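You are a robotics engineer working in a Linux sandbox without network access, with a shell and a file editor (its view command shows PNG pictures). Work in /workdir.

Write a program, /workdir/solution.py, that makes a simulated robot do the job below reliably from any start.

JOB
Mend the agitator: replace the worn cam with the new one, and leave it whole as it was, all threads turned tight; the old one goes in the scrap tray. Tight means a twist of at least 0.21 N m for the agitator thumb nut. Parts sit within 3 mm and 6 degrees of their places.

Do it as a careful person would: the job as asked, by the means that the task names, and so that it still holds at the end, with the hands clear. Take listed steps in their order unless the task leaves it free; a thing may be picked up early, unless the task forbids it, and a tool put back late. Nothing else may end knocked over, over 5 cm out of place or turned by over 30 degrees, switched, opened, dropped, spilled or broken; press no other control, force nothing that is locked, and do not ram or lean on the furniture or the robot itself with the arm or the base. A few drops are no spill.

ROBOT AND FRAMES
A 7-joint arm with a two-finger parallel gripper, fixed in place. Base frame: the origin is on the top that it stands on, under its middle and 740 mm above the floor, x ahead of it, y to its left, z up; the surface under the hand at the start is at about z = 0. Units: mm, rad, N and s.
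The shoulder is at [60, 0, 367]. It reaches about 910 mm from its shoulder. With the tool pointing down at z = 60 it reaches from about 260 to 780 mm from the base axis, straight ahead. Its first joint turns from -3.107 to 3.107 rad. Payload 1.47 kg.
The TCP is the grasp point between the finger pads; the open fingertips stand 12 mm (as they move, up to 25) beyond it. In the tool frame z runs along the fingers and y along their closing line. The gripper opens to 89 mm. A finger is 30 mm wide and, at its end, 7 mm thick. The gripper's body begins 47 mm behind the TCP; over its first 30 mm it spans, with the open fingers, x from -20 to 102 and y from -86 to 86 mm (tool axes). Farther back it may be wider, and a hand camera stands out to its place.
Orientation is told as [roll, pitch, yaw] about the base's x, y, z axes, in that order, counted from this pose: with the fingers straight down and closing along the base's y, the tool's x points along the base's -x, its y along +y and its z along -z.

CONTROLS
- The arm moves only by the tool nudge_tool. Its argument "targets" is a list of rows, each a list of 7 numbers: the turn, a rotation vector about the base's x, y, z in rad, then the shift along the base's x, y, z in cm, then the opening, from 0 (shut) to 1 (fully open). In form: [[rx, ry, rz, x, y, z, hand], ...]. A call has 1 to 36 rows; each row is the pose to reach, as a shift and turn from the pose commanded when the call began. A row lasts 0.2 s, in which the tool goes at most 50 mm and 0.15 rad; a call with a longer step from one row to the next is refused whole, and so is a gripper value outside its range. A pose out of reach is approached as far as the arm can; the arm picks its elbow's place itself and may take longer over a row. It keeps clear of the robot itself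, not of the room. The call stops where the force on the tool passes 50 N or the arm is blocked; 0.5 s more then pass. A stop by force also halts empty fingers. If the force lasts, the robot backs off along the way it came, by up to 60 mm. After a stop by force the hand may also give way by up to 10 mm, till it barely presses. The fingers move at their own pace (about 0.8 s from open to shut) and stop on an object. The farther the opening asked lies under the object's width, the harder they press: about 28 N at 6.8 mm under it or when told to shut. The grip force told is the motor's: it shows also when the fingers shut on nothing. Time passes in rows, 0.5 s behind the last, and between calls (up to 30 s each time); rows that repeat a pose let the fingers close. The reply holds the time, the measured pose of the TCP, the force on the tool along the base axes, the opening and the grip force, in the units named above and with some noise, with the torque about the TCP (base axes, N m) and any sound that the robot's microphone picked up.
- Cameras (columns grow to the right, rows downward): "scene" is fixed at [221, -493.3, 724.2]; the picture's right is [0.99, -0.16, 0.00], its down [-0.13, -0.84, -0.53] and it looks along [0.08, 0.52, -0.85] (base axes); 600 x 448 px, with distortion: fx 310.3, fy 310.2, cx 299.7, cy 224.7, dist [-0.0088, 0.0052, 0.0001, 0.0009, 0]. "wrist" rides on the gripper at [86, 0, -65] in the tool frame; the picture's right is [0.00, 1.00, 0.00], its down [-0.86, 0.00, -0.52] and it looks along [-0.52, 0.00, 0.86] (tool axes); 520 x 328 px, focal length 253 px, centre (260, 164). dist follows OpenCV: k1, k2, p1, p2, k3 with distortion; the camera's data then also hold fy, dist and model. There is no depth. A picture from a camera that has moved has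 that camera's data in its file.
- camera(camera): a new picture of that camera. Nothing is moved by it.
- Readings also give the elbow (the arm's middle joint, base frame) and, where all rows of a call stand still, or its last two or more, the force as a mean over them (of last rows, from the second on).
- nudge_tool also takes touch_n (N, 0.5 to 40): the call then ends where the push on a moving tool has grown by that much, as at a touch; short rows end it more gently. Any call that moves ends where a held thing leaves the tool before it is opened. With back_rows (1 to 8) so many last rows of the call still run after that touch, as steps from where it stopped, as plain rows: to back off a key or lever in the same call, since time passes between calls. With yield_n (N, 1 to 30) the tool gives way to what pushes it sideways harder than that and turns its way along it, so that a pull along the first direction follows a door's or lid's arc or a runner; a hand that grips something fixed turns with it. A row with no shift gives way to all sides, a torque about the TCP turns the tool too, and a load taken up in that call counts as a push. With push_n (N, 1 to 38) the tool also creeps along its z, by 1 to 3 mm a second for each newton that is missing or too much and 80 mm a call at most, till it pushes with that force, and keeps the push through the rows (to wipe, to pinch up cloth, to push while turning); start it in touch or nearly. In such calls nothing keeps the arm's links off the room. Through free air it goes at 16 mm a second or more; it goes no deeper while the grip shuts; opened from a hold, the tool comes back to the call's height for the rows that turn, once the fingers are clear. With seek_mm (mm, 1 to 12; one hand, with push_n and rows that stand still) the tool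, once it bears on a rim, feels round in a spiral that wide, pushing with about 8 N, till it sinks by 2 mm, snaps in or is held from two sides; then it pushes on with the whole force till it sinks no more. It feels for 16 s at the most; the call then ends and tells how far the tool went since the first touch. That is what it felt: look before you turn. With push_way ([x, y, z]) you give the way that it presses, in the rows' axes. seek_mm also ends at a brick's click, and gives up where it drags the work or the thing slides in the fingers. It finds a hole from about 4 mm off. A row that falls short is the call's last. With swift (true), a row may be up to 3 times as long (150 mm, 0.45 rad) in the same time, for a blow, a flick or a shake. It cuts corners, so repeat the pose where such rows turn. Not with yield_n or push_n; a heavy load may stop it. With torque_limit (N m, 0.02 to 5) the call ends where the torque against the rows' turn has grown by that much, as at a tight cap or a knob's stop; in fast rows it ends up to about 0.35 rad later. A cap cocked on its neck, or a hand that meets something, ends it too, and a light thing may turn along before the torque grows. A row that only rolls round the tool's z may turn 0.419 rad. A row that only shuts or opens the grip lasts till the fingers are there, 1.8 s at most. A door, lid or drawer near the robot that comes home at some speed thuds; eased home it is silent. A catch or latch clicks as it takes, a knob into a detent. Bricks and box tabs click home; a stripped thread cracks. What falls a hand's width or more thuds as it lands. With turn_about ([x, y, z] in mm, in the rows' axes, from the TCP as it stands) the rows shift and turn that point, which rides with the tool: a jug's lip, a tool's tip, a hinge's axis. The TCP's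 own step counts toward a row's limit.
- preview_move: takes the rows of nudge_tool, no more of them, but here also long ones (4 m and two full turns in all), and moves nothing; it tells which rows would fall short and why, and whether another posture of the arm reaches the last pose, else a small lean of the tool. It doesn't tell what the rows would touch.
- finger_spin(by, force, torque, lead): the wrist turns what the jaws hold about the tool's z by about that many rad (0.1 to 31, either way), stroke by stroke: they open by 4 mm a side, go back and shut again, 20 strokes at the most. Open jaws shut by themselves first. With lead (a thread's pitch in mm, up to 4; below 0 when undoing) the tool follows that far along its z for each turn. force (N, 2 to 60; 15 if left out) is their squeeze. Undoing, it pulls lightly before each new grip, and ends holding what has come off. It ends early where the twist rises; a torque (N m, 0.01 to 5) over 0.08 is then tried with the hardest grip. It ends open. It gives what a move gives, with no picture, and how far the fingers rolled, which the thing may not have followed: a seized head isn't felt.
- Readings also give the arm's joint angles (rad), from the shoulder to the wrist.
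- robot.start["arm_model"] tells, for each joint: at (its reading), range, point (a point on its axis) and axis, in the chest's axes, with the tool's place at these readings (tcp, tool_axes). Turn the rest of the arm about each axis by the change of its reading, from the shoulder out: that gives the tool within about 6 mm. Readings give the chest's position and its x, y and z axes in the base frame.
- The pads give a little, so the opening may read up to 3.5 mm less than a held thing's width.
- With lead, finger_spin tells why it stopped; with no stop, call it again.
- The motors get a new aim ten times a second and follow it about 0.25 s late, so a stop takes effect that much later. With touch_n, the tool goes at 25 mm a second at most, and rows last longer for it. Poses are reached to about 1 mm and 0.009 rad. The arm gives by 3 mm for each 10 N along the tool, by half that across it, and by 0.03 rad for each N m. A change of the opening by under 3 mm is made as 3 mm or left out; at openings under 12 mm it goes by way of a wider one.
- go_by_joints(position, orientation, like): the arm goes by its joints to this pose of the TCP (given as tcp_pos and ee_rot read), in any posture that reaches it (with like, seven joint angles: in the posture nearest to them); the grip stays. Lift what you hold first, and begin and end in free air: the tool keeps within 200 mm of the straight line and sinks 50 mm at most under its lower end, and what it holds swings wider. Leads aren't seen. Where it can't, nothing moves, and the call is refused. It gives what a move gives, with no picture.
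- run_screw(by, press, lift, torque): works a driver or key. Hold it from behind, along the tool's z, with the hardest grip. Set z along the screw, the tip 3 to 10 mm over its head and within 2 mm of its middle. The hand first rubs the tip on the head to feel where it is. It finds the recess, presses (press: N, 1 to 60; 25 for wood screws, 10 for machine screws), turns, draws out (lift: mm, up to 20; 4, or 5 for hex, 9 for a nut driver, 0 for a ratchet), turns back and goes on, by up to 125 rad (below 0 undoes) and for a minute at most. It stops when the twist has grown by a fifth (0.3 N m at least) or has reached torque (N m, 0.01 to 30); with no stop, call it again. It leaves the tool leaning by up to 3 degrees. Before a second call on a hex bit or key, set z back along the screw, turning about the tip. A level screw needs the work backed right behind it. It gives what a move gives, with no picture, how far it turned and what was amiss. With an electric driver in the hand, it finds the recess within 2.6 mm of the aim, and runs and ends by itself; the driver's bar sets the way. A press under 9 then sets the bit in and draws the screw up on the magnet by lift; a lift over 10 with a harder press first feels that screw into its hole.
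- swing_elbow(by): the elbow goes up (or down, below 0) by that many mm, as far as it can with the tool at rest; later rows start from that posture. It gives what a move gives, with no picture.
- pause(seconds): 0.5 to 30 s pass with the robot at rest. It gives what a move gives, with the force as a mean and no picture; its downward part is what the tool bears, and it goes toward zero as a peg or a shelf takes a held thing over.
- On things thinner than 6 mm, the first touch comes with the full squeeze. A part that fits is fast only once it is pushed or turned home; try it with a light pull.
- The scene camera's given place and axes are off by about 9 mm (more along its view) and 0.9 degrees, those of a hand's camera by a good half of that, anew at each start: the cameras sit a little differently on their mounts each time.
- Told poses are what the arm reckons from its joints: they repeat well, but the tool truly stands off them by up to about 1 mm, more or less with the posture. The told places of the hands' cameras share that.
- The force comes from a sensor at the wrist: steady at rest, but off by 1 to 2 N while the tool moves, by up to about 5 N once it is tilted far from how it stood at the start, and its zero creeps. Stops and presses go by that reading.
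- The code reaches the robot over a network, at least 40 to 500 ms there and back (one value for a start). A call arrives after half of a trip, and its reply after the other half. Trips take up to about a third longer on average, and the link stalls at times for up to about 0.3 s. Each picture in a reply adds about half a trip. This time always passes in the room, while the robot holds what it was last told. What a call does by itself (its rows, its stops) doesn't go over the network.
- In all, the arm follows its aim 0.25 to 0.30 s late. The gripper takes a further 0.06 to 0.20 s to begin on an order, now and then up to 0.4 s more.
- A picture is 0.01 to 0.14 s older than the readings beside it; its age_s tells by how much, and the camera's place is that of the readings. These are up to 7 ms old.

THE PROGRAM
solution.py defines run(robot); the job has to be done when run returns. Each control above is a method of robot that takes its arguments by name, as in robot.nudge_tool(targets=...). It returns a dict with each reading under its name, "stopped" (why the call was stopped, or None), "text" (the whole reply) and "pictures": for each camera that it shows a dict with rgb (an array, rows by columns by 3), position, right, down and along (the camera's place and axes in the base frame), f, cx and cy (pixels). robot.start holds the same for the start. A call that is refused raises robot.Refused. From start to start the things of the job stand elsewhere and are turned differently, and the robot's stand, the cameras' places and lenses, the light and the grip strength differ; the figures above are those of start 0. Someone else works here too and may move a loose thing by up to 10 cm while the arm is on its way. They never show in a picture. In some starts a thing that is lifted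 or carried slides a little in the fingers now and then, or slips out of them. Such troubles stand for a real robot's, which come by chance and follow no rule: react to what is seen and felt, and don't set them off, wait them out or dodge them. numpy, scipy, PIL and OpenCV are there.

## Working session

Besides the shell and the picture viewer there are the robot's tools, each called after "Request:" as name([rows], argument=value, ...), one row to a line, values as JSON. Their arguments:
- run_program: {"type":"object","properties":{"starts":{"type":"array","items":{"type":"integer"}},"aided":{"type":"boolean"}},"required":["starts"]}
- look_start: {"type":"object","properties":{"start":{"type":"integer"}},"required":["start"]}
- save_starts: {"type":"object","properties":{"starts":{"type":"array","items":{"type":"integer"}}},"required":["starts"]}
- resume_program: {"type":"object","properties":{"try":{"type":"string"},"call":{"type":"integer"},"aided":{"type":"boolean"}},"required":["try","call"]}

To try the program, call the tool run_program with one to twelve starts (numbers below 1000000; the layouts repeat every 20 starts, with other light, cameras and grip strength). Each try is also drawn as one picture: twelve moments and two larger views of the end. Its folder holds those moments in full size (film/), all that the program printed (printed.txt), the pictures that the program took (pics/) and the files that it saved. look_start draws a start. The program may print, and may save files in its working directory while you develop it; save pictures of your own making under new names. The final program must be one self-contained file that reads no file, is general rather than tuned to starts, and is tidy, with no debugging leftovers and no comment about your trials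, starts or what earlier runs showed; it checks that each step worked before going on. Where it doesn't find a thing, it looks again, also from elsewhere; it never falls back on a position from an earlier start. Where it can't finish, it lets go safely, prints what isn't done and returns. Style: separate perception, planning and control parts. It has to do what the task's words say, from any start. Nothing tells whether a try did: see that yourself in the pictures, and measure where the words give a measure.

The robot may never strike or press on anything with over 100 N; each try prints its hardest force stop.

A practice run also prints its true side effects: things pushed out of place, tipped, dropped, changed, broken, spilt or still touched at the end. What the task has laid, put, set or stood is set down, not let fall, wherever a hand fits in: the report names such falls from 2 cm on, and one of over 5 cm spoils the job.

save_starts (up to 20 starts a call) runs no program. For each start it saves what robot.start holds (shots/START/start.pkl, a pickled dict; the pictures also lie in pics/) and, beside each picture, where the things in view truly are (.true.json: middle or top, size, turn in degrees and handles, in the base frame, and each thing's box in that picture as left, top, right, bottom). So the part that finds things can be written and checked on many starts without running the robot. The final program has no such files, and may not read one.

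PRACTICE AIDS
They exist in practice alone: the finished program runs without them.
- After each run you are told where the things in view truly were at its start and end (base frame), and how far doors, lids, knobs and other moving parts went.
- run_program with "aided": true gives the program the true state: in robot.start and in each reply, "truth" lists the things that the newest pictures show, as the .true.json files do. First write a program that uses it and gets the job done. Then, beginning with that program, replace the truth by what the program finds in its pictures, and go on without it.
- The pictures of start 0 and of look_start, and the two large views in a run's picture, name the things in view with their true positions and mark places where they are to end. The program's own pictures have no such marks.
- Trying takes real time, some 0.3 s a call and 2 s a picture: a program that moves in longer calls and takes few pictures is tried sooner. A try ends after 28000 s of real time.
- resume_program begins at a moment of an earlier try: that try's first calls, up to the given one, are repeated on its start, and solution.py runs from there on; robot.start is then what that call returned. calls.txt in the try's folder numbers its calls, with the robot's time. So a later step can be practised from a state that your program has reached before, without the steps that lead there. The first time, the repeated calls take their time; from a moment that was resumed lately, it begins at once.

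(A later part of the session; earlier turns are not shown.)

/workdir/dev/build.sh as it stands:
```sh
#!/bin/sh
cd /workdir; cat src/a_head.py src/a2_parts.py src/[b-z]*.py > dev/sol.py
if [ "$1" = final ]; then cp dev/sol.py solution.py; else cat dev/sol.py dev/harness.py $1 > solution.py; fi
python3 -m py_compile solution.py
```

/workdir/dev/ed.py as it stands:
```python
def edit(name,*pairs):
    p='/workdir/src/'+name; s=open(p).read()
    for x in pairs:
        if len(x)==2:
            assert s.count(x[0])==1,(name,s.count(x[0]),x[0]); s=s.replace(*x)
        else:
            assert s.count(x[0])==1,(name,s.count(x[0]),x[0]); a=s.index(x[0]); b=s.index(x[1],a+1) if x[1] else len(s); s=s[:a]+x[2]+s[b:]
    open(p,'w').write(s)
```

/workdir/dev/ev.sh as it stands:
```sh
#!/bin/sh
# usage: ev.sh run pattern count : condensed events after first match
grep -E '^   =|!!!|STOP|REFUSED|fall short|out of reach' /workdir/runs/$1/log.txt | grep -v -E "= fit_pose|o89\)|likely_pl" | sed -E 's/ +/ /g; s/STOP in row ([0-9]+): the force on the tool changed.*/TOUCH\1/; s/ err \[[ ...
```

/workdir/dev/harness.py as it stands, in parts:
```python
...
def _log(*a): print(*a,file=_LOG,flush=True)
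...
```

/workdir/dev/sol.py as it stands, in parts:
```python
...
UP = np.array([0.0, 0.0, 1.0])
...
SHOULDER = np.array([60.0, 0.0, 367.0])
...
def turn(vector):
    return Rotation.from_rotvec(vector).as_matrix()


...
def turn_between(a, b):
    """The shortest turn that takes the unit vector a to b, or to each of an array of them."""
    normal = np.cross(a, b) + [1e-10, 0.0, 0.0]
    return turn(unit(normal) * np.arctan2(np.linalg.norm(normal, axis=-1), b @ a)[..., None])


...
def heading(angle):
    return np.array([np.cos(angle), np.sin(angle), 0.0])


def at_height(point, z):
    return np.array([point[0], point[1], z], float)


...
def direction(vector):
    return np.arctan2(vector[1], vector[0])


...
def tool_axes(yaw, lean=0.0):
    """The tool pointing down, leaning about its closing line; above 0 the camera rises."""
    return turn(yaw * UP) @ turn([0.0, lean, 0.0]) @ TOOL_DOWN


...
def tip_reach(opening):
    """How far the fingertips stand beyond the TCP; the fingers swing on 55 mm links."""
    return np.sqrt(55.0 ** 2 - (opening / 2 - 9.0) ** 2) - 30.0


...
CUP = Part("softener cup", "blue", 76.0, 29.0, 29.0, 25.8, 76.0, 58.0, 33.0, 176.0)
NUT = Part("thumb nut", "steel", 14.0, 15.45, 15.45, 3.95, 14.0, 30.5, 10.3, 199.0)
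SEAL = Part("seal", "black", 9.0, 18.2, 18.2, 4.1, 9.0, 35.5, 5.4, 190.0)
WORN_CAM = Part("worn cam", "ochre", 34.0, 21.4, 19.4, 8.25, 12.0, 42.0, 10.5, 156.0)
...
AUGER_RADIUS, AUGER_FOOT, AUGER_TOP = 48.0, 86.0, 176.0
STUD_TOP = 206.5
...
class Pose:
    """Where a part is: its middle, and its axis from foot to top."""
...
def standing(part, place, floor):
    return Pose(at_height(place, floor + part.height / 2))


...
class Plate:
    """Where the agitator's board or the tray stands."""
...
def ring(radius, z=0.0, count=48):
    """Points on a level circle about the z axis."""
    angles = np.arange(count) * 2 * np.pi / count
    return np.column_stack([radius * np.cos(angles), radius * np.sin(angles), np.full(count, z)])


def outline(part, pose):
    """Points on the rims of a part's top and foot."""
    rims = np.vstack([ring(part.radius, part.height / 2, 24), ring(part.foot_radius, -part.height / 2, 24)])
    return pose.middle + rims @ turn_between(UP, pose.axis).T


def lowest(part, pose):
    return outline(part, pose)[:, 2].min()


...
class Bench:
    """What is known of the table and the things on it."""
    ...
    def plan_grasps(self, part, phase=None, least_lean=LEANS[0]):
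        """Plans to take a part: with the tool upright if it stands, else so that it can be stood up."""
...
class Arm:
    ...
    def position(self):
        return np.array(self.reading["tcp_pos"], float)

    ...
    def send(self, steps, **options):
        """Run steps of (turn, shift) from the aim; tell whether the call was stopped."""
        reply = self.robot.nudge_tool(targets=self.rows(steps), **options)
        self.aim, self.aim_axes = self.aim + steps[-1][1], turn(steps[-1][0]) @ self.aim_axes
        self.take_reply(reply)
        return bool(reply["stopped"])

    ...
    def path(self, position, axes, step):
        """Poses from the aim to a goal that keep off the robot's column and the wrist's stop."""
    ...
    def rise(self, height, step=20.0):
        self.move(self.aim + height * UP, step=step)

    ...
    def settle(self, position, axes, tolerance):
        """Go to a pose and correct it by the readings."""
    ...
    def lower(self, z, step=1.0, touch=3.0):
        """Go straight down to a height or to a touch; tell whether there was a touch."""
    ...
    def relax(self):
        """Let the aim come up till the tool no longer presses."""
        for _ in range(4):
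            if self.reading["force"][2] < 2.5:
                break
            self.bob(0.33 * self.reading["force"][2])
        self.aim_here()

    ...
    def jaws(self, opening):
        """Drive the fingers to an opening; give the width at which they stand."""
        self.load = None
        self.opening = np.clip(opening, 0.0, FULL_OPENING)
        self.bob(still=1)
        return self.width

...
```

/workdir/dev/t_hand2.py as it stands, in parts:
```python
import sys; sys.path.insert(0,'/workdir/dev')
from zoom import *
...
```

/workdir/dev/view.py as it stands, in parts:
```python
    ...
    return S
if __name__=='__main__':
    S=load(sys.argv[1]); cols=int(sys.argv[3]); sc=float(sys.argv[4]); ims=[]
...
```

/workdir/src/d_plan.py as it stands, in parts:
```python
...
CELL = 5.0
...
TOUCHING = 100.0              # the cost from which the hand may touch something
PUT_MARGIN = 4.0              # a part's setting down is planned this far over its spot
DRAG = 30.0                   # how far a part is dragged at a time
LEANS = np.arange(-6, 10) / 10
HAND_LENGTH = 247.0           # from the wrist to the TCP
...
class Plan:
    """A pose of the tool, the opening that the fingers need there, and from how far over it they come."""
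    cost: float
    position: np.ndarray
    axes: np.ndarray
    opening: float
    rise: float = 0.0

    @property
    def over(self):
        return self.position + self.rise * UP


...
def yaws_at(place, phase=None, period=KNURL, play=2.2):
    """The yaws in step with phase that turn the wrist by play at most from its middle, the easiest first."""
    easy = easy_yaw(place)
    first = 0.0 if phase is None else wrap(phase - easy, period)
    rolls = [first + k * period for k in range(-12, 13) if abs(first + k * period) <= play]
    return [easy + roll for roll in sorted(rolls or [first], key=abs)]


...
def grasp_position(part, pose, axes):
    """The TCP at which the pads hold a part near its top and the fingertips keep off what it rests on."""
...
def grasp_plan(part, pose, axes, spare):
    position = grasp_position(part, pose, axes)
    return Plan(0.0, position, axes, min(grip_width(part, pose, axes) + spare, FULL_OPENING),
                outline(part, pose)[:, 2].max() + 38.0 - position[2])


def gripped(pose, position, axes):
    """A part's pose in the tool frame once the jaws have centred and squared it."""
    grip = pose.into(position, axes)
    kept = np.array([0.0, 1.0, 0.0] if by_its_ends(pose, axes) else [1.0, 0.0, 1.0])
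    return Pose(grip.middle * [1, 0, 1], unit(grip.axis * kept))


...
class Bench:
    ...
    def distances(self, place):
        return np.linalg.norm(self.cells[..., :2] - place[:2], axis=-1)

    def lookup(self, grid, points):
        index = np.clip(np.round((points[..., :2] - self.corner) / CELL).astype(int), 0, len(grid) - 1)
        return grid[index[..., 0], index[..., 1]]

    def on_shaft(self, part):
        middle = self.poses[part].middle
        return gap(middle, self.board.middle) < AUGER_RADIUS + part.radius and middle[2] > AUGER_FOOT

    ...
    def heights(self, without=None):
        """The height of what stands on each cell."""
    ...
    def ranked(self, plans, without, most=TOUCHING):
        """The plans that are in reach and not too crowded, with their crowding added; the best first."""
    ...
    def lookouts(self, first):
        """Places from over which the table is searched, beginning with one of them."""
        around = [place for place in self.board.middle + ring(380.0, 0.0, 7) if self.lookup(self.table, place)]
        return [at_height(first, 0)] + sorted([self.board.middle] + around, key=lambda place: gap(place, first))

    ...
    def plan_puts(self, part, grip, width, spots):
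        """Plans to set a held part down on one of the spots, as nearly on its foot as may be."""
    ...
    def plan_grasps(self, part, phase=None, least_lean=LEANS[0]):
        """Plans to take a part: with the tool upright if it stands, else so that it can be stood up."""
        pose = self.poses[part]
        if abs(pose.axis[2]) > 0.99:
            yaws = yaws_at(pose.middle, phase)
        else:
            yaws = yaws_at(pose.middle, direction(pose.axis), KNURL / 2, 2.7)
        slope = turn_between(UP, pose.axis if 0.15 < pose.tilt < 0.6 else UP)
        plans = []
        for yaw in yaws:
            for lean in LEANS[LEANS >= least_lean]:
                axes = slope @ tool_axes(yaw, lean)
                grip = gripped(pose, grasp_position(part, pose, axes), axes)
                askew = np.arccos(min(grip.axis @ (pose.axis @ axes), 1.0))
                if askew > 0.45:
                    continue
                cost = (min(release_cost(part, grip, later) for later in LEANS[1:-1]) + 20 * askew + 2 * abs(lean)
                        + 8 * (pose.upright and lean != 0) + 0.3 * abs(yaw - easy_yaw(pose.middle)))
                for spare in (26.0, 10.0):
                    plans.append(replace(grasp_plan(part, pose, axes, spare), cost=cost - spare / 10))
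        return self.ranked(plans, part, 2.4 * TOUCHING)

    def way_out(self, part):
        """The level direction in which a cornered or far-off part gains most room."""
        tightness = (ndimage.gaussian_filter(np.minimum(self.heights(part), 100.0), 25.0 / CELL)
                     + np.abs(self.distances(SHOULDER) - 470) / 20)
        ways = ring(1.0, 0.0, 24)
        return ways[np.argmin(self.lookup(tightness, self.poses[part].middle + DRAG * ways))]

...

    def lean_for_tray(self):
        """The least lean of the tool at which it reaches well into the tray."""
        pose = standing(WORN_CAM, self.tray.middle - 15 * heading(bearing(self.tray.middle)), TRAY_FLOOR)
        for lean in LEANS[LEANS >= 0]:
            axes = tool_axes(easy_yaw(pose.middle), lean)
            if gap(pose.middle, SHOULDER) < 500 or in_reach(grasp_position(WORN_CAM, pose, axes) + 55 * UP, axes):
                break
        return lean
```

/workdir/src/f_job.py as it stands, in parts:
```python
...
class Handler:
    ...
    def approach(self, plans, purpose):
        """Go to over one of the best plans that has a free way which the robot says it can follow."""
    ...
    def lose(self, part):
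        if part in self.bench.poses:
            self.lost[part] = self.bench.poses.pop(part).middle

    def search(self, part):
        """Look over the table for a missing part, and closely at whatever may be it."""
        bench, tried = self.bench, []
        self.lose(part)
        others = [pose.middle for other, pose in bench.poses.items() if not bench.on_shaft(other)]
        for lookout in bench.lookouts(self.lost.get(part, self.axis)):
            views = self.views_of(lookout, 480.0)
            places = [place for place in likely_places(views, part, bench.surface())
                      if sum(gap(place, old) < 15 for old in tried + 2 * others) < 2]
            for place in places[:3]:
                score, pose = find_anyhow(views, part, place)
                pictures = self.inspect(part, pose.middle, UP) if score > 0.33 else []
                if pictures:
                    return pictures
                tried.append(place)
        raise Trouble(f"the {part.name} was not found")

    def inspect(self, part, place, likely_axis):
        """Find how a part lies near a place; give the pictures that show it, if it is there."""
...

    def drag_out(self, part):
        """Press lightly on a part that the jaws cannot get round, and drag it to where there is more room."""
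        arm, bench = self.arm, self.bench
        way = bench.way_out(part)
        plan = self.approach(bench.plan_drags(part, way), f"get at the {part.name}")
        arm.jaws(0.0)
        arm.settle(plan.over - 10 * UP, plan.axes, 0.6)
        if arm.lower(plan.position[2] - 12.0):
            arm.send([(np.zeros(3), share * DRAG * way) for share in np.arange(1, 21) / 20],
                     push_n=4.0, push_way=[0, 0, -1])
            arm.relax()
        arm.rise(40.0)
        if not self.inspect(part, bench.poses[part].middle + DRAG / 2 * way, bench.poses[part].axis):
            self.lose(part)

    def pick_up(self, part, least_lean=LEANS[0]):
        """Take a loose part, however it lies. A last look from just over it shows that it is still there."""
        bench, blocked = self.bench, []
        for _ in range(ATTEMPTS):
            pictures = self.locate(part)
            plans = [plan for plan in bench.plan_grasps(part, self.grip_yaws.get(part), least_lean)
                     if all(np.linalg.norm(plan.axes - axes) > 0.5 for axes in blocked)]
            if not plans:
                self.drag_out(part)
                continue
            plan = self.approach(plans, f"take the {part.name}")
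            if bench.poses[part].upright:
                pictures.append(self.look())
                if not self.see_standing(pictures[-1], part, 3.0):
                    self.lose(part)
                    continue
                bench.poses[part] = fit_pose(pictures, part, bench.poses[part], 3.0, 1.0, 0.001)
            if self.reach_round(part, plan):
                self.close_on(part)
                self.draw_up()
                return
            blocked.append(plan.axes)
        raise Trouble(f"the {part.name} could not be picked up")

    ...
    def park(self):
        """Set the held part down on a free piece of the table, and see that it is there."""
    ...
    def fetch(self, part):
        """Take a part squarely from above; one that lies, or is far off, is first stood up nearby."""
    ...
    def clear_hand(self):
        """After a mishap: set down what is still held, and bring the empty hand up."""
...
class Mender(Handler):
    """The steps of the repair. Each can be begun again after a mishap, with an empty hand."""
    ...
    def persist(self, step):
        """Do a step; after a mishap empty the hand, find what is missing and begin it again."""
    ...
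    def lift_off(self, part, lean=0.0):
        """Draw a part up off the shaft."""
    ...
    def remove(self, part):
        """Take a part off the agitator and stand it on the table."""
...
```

```bash
cd /workdir && dev/ev.sh 038_start160 PLACED 45 150; grep -m14 -E "drag_out( |>relax|>lower)" runs/038_start160/log.txt | cut -c1-230
```

```text
!!! PLACED thumb nut [ 388.36 -117.65 66. ]
 = find_anyhow thumb nut (0.857, [ 390.24 -114.74 27.87] ax[0.26 0.21 0.94]) | TRUE [390.0, -114.0, 28.0] y-16.0 t21 
 = find_anyhow seal (0.143, [ 381.55 -109.33 41.89] ax[-0.77 0.61 0.18]) | TRUE [318.0, -160.0, 195.0] y-90.0 t0 
 = find_anyhow thumb nut (0.895, [ 390.25 -114.89 27.82] ax[-0.29 -0.25 -0.93]) | TRUE [390.0, -114.0, 28.0] y-16.0 t21 
 = find_anyhow seal (0.221, [ 374.47 -127.01 22.97] ax[ 0.48 0.86 -0.16]) | TRUE [318.0, -160.0, 195.0] y-90.0 t0 
 = approach Plan(c142.1 [ 397.22 -108.05 46.79] yaw-2.11 lean-0.47 o56) 
!!! TROUBLE Trouble the fingers missed the thumb nut fetch>pick_up>close_on
 = find_anyhow thumb nut (0.723, [ 391.63 -117.35 28.64] ax[-0.29 -0.26 -0.92]) | TRUE [391.0, -116.0, 28.0] y-17.0 t21 
 = find_anyhow thumb nut (0.887, [ 391.46 -117.1 28.66] ax[0.3 0.25 0.92]) | TRUE [391.0, -116.0, 28.0] y-17.0 t21 
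 = find_anyhow seal (0.215, [ 390.57 -116.73 35.26] ax[-0.63 -0.17 -0.76]) | TRUE [318.0, -160.0, 195.0] y-91.0 t0 
 = find_anyhow thumb nut (0.893, [ 391.43 -117.08 27.86] ax[0.3 0.23 0.93]) | TRUE [391.0, -116.0, 28.0] y-17.0 t21 
 = find_anyhow seal (0.206, [ 377.72 -130.64 31.96] ax[ 0.45 0.88 -0.14]) 
#231 PREVIEW fetch>pick_up>approach>can_reach would fall short: row 7, 8 (row 7: joint 2, 7 at its end (1 is at the shoulder); short by 1.0 mm and 1.0
#232 PREVIEW fetch>pick_up>approach>can_reach would fall short: row 7, 8 (row 7: joint 2, 7 at its end (1 is at the shoulder); short by 1.0 mm and 1.0
!!! TROUBLE Trouble the arm finds no way to take the thumb nut fetch>pick_up>approach
 = find_anyhow thumb nut (0.893, [ 391.48 -117.05 28.61] ax[-0.31 -0.25 -0.92]) | TRUE [391.0, -116.0, 28.0] y-17.0 t21 
 = find_anyhow seal (0.234, [ 377.97 -130.54 29.32] ax[ 0.41 0.89 -0.19]) | TRUE [318.0, -160.0, 195.0] y-91.0 t0 
 = approach Plan(c153.5 [ 398.02 -111.81 48.24] yaw-2.15 lean-0.38 o56) 
!!! TROUBLE Trouble the fingers missed the thumb nut fetch>pick_up>close_on
 = find_anyhow thumb nut (0.456, [ 505.78 -274.42 17.94] ax[-0.97 0.23 -0.01]) | TRUE [393.0, -120.0, 28.0] y-18.0 t21 
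 = find_anyhow thumb nut (0.497, [ 508.28 -273.8 7.42] ax[1. 0. 0.06]) 
 = find_anyhow thumb nut (0.439, [ 518.12 -272.67 -1.62] ax[ 0.2 0.74 -0.64]) 
 = find_anyhow thumb nut (0.437, [ 507.94 -274.93 7.49] ax[-1. -0.02 -0.04]) | TRUE [393.0, -120.0, 28.0] y-18.0 t21 
 = find_anyhow thumb nut (0.494, [ 496.02 -382.76 21.55] ax[0.9 0.43 0.05]) | TRUE [393.0, -120.0, 28.0] y-18.0 t21 
 = find_anyhow thumb nut (0.441, [ 501.62 -385.45 34.48] ax[ 0.91 -0.01 -0.42]) 
 = find_anyhow thumb nut (0.463, [ 519.76 -271.13 -2.44] ax[ 0.3 0.82 -0.5 ]) 
 = find_anyhow thumb nut (0.468, [ 508.73 -272.18 6.26] ax[ 1. -0. 0.04]) 
 = find_anyhow thumb nut (0.507, [ 464.62 -475.75 27.28] ax[ 0.89 -0.19 0.42]) 
 = find_anyhow thumb nut (0.445, [ 487.64 -456.74 16.86] ax[0.07 0.98 0.19]) | TRUE [393.0, -120.0, 28.0] y-18.0 t21 
 = find_anyhow thumb nut (0.365, [ 98.41 -145.7 -3.58] ax[-0.68 0.57 0.46]) | TRUE [393.0, -120.0, 28.0] y-18.0 t21 
 = find_anyhow thumb nut (0.349, [ 111.59 -167.51 -11.9 ] ax[ 0.35 -0.94 -0.01]) 
#403 PREVIEW locate>search>views_of>look_at>approach>can_reach would fall short: row 11, 12, 13, 14, 15 (row 11: the arm would meet the robot's body; 
#404 PREVIEW locate>search>views_of>look_at>approach>can_reach would fall short: row 12, 13, 14, 15 (row 12: joint 7 at its end (1 is at the shoulder)
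#405 PREVIEW locate>search>views_of>look_at>approach>can_reach would fall short: row 10, 11, 12, 13, 14, 15 (row 10: the arm would meet the robot's bo
#406 PREVIEW locate>search>views_of>look_at>approach>can_reach would fall short: row 12, 13, 14, 15 (row 12: joint 7 at its end (1 is at the shoulder)
 = find_anyhow thumb nut (0.517, [ 318.29 -161.61 196.04] ax[-0.4 -0.41 0.82]) 
 = find_anyhow thumb nut (0.646, [ 318.64 -160.72 199.15] ax[ 0.18 -0.03 -0.98]) | TRUE [393.0, -120.0, 28.0] y-18.0 t21 
 = find_anyhow seal (0.837, [ 318.49 -160.68 194.83] ax[-0.02 0.01 1. ]) | TRUE [319.0, -160.0, 195.0] y-94.0 t0 
 = find_anyhow thumb nut (0.478, [ 489.48 -452.94 20.24] ax[-0.22 -0.45 0.87]) | TRUE [393.0, -120.0, 28.0] y-18.0 t21 
 = find_anyhow thumb nut (0.414, [ 479.08 -471.69 14.8 ] ax[0.19 0.96 0.19]) | TRUE [393.0, -120.0, 28.0] y-18.0 t21 
 = find_anyhow thumb nut (0.522, [ 366.81 -231.12 28.31] ax[ 0.23 0.49 -0.84]) | TRUE [393.0, -120.0, 28.0] y-18.0 t21 
 = find_anyhow thumb nut (0.445, [ 365.58 -230.53 21.17] ax[0.77 0.58 0.28]) | TRUE [393.0, -120.0, 28.0] y-18.0 t21 
 = find_anyhow thumb nut (0.740, [ 393.12 -121.25 27.97] ax[0.29 0.21 0.93]) | TRUE [393.0, -120.0, 28.0] y-18.0 t21 
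 = find_anyhow thumb nut (0.884, [ 393.36 -120.99 28.62] ax[-0.32 -0.22 -0.92]) | TRUE [393.0, -120.0, 28.0] y-18.0 t21 
 = find_anyhow seal (0.176, [ 392.63 -119.49 32.14] ax[-0.56 0.01 -0.83]) | TRUE [319.0, -160.0, 195.0] y-94.0 t0 
 = find_anyhow thumb nut (0.884, [ 393.32 -120.83 28.27] ax[-0.32 -0.22 -0.92]) | TRUE [393.0, -120.0, 28.0] y-18.0 t21 
#529 t785.6 fetch>pick_up>drag_out>lower p[399.6, -119.2, 60.8] y1.829 F[-0.8, 0.0, 0.8] Mz-0.01 w0.0/19.9 q3 -0.077 q7 1.274 STOP in row 23: the force on the tool changed by as much as was asked; t
#530 t790.2 fetch>pick_up>drag_out p[428.3, -111.3, 49.0] y1.829 F[-0.7, -0.1, 0.3] Mz-0.03 w0.0/20.3 q3 -0.063 q7 1.286 
#574 t846.9 fetch>pick_up>drag_out>lower p[401.7, -115.6, 58.6] y2.096 F[-0.3, -0.2, 0.6] Mz-0.01 w0.0/20.8 q3 0.18 q7 1.321 STOP in row 23: the force on the tool changed by as much as was asked; t
#575 t851.5 fetch>pick_up>drag_out p[427.6, -100.6, 46.7] y2.096 F[-0.4, 0.0, 0.7] Mz-0.01 w0.0/20.4 q3 0.185 q7 1.344 
#640 t935.4 fetch>pick_up>drag_out>lower p[397.2, -124.8, 61.8] y-2.056 F[-0.7, 0.1, 1.1] Mz-0.02 w0.0/21.8 q3 0.03 q7 -1.042 STOP in row 24: the force on the tool changed by as much as was asked; t
#641 t940.0 fetch>pick_up>drag_out p[425.9, -115.7, 54.6] y-2.056 F[-0.9, 0.0, 0.6] Mz-0.02 w0.0/21.6 q3 0.045 q7 -1.025 
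#683 t997.9 fetch>pick_up>drag_out>lower p[408.0, -114.3, 57.3] y2.094 F[-0.7, 0.3, 0.7] Mz0.01 w0.0/22.8 q3 0.127 q7 1.216 STOP in row 21: the force on the tool changed by as much as was asked; t
#684 t1002.5 fetch>pick_up>drag_out p[433.7, -98.9, 54.6] y2.096 F[-0.8, 0.1, 0.4] Mz-0.01 w0.0/22.8 q3 0.145 q7 1.239 
```

```bash
cd /workdir && python3 - <<'E'
import sys; sys.path.insert(0,'dev')
from ed import edit
edit('d_plan.py',
("""    def way_out(self, part):""","""    def lean_for_tray(self):""",'''    def ways_out(self, part):
        """The level directions in which a cornered or far-off part gains most room, the best first."""
        tightness = (ndimage.gaussian_filter(np.minimum(self.heights(part), 100.0), 25.0 / CELL)
                     + np.abs(self.distances(SHOULDER) - 470) / 20)
        ways = ring(1.0, 0.0, 24)
        return ways[np.argsort(self.lookup(tightness, self.poses[part].middle + RAKE * ways))[:5]]

    def plan_rakes(self, part):
        """Plans to rake a part out with the shut fingers: from behind it if there is room, else from its top."""
        pose = self.poses[part]
        rims = outline(part, pose) - pose.middle
        top = pose.middle + rims[:, 2].max() * UP
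        plans = []
        for rank, way in enumerate(self.ways_out(part)):
            behind = top + ((rims @ way).min() - 3.0) * way - 6.0 * UP
            starts = [(6.0, top + 3.0 * way)] + [(0.0, behind + aside * np.cross(UP, way)) for aside in (0, -9, 9)]
            for yaw in yaws_at(top, direction(way) + np.pi / 2, np.pi, 2.7):
                for lean in LEANS[LEANS >= 0]:
                    axes = turn(lean * np.cross(UP, way)) @ tool_axes(yaw)
                    edge = axes @ [0.0, 7.0 * np.sign(way @ axes[:, 1]), tip_reach(0.0)]
                    plans += [Plan(cost + rank / 2 + 3 * lean, start - edge, axes, 0.0, 30.0, RAKE * way)
                              for cost, start in starts]
        crowding = self.crowding(part)
        return [plan for plan in self.ranked(plans, part, 2 * TOUCHING)
                if crowding(plan, plan.position + plan.stroke) < TOUCHING]

'''),
("""DRAG = 30.0                   # how far a part is dragged at a time
""","""RAKE = 40.0                   # the length of a stroke that rakes a part out
"""),
('''    """A pose of the tool, the opening that the fingers need there, and from how far over it they come."""''',
'''    """A pose of the tool, the opening needed there, from how far over it the fingers come, and where they go on."""'''),
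("""    rise: float = 0.0
""","""    rise: float = 0.0
    stroke: np.ndarray = None
"""),
("""        slope = turn_between(UP, pose.axis if 0.15 < pose.tilt < 0.6 else UP)
        plans = []
""","""        slope = turn_between(UP, pose.axis if 0.15 < pose.tilt < 0.6 else UP)
        crowding = self.crowding(part)
        plans = []
"""),
("""                grip = gripped(pose, grasp_position(part, pose, axes), axes)
                askew = np.arccos(min(grip.axis @ (pose.axis @ axes), 1.0))
                if askew > 0.45:
""","""                closed = grasp_plan(part, pose, axes, 0.0)
                grip = gripped(pose, closed.position, axes)
                askew = np.arccos(min(grip.axis @ (pose.axis @ axes), 1.0))
                if askew > 0.45 or crowding(closed, closed.position) > GRAZING:
"""),
("return self.ranked(plans, part, 2.4 * TOUCHING)","return self.ranked(plans, part, GRAZING)"),
("""PUT_MARGIN = 4.0 ""","""GRAZING = 240.0               # the cost up to which it only grazes it
PUT_MARGIN = 4.0 """))
edit('f_job.py',("    def drag_out(self, part):","    def pick_up(",'''    def rake_out(self, part):
        """Draw a part that the jaws cannot get round to where there is more room."""
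        arm, pose = self.arm, self.bench.poses[part]
        plan = self.approach(self.bench.plan_rakes(part), f"get at the {part.name}")
        arm.jaws(0.0)
        arm.settle(plan.over - 10 * UP, plan.axes, 0.6)
        if arm.lower(lowest(part, pose) - 5.0):
            arm.send([(np.zeros(3), share * plan.stroke) for share in np.arange(1, 26) / 25],
                     push_n=3.0, push_way=[0, 0, -1])
            arm.relax()
        arm.rise(part.height + 30.0)
        pose.middle += 0.7 * plan.stroke
        self.lose(part)

'''),("self.drag_out(part)","self.rake_out(part)"),
("""        others = [pose.middle for other, pose in bench.poses.items() if not bench.on_shaft(other)]
        for lookout in bench.lookouts(self.lost.get(part, self.axis)):
""","""        last = self.lost.get(part, self.axis + STUD_TOP * UP)
        pictures = self.inspect(part, last, UP) if last[2] < AUGER_FOOT else []
        if pictures:
            return pictures
        others = [pose.middle for other, pose in bench.poses.items() if not bench.on_shaft(other)]
        for lookout in bench.lookouts(last):
"""))
E
cat > dev/corner.py <<'E'
def _run(robot):
    m=Mender(robot); rng=np.random.default_rng(int(np.asarray(robot.start['pictures']['wrist']['rgb']).sum()))
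    m.persist(m.survey); m.persist(lambda:m.remove(CUP))
    for part in (NUT,SEAL):
        m.persist(lambda:m.lift_off(part) if part in m.fitted else m.fetch(part))
        for k in range(3):
            try:
                for t in range(12):
                    r=rng.uniform(62,88); side=rng.choice([-1,1])
                    a=m.bench.board.yaw+np.pi/4+rng.integers(4)*np.pi/2+side*np.arcsin((part.radius+rng.uniform(3,12))/r)
                    spot=at_height(m.axis+r*heading(a),66.0+4*t)
                    with suppress(Trouble):
                        p=m.approach(m.bench.plan_puts(part,m.grip,m.arm.width,[(0,spot)]),'test'); break
                m.arm.lower(p.position[2],5.0)
                m.bench.poses[part]=standing(part,m.axis,230.); m.held=None; m.arm.jaws(m.arm.width+12); m.arm.rise(40.)
                _log('!!! PLACED',part.name,spot)
                m.lose(part)
                m.persist(lambda:m.fetch(part))
                print(part.name[:4],'ok',end='; ')
            except Trouble as e:
                print(part.name,'FAIL',e)
                if 'slipped' not in str(e): return
                m.clear_hand(); m.persist(lambda:m.fetch(part))
        m.park()
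E
dev/build.sh dev/corner.py
```

```text
(no output)
```

Request:
run_program(starts=[160,162,164,167], aided=true)

```text
start 160: the program ran to its end; ended at 592 s after 392 calls; force stops 0; side effects: none; picture: runs/039_start160/film.png
truly, at the start (base frame, mm): agitator base middle [318.0, -160.0, 86.0], turned -90.0 degrees; agitator auger middle [318.0, -160.0, 131.0], turned -90.0 degrees; new cam middle [342.0, -390.0, 17.0], turned 63.0 degrees; softener cup middle [318.0, -160.0, 214.0], turned -90.0 degrees; scrap top [231.0, 85.0, 4.0], turned -97.0 degrees
truly, at the end (base frame, mm): agitator base middle [318.0, -160.0, 86.0], turned -90.0 degrees; agitator auger middle [317.0, -160.0, 131.0], turned -90.0 degrees; new cam middle [342.0, -390.0, 17.0], turned 63.0 degrees; agitator seal middle [318.0, -160.0, 195.0], turned -90.0 degrees; agitator thumb nut middle [391.0, -202.0, 29.0], turned -108.0 degrees; softener cup middle [509.0, -99.0, 38.0], turned -71.0 degrees; worn cam middle [318.0, -160.0, 173.0], turned -90.0 degrees; scrap top [231.0, 85.0, 4.0], turned -97.0 degrees; leaflet middle [560.0, -480.0, 133.0], turned -100.0 degrees; scrap tray middle [231.0, 85.0, 15.0], turned -97.0 degrees
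thum ok; thumb nut FAIL the arm finds no way to get at the thumb nut

start 162: the program ran to its end; ended at 1135 s after 669 calls; force stops 0; side effects: none; picture: runs/039_start162/film.png
truly, at the start (base frame, mm): agitator base middle [318.0, -560.0, 86.0], turned -90.0 degrees; agitator auger middle [318.0, -560.0, 131.0], turned -90.0 degrees; new cam middle [232.0, -766.0, 17.0], turned -20.0 degrees; softener cup middle [318.0, -560.0, 214.0], turned -90.0 degrees; scrap top [279.0, -259.0, 4.0], turned -55.0 degrees; scrap tray middle [279.0, -259.0, 15.0], turned -55.0 degrees
truly, at the end (base frame, mm): agitator base middle [318.0, -560.0, 86.0], turned -90.0 degrees; agitator auger middle [318.0, -560.0, 131.0], turned -90.0 degrees; new cam middle [232.0, -766.0, 17.0], turned -20.0 degrees; agitator seal middle [247.0, -519.0, 27.0], turned 152.0 degrees; agitator thumb nut middle [403.0, -376.0, 7.0], turned -84.0 degrees; softener cup middle [140.0, -463.0, 38.0], turned -109.0 degrees; worn cam middle [318.0, -560.0, 173.0], turned -90.0 degrees; scrap top [279.0, -259.0, 4.0], turned -55.0 degrees; scrap tray middle [279.0, -259.0, 15.0], turned -55.0 degrees
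thum ok; thum ok; thum ok; seal FAIL the arm finds no way to get at the seal

start 164: the program ran to its end; ended at 492 s after 257 calls; force stops 0; side effects: none; picture: runs/039_start164/film.png
truly, at the start (base frame, mm): agitator base middle [465.0, 15.0, 86.0], turned -135.0 degrees; agitator auger middle [465.0, 15.0, 131.0], turned -135.0 degrees; new cam middle [309.0, -147.0, 17.0], turned -114.0 degrees; softener cup middle [465.0, 15.0, 214.0], turned -135.0 degrees; scrap top [720.0, 259.0, 4.0], turned -111.0 degrees
truly, at the end (base frame, mm): agitator base middle [465.0, 15.0, 86.0], turned -135.0 degrees; agitator auger middle [465.0, 15.0, 131.0], turned -135.0 degrees; new cam middle [309.0, -147.0, 17.0], turned -114.0 degrees; agitator seal middle [465.0, 15.0, 195.0], turned -135.0 degrees; agitator thumb nut middle [487.0, -67.0, 28.0], turned -164.0 degrees; softener cup middle [371.0, 190.0, 38.0], turned -106.0 degrees; worn cam middle [465.0, 15.0, 173.0], turned -135.0 degrees; scrap top [720.0, 259.0, 4.0], turned -111.0 degrees; leaflet middle [487.0, -413.0, 133.0], turned -125.0 degrees; scrap tray middle [720.0, 259.0, 15.0], turned -111.0 degrees
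thumb nut FAIL the arm finds no way to get at the thumb nut

start 167: the program ran to its end; ended at 4105 s after 2388 calls; force stops 0; side effects: none; picture: runs/039_start167/film.png
truly, at the start (base frame, mm): agitator base middle [460.0, 318.0, 86.0], turned 0.0 degrees; agitator auger middle [460.0, 318.0, 131.0], turned 0.0 degrees; new cam middle [692.0, 188.0, 17.0], turned -18.0 degrees; softener cup middle [460.0, 318.0, 214.0], turned 0.0 degrees; scrap top [126.0, 343.0, 4.0], turned 0.0 degrees
truly, at the end (base frame, mm): agitator base middle [461.0, 318.0, 86.0], turned -1.0 degrees; agitator auger middle [461.0, 317.0, 131.0], turned -2.0 degrees; new cam middle [692.0, 188.0, 17.0], turned -18.0 degrees; agitator seal middle [275.0, 408.0, 5.0], turned 64.0 degrees; agitator thumb nut middle [350.0, 508.0, 7.0], turned 97.0 degrees; softener cup middle [460.0, 123.0, 38.0], turned -21.0 degrees; worn cam middle [461.0, 318.0, 173.0], turned -1.0 degrees; scrap top [126.0, 343.0, 4.0], turned 0.0 degrees; scrap tray middle [126.0, 343.0, 15.0], turned 0.0 degrees
thum ok; thum ok; thum ok; seal ok; seal ok; seal ok;
```

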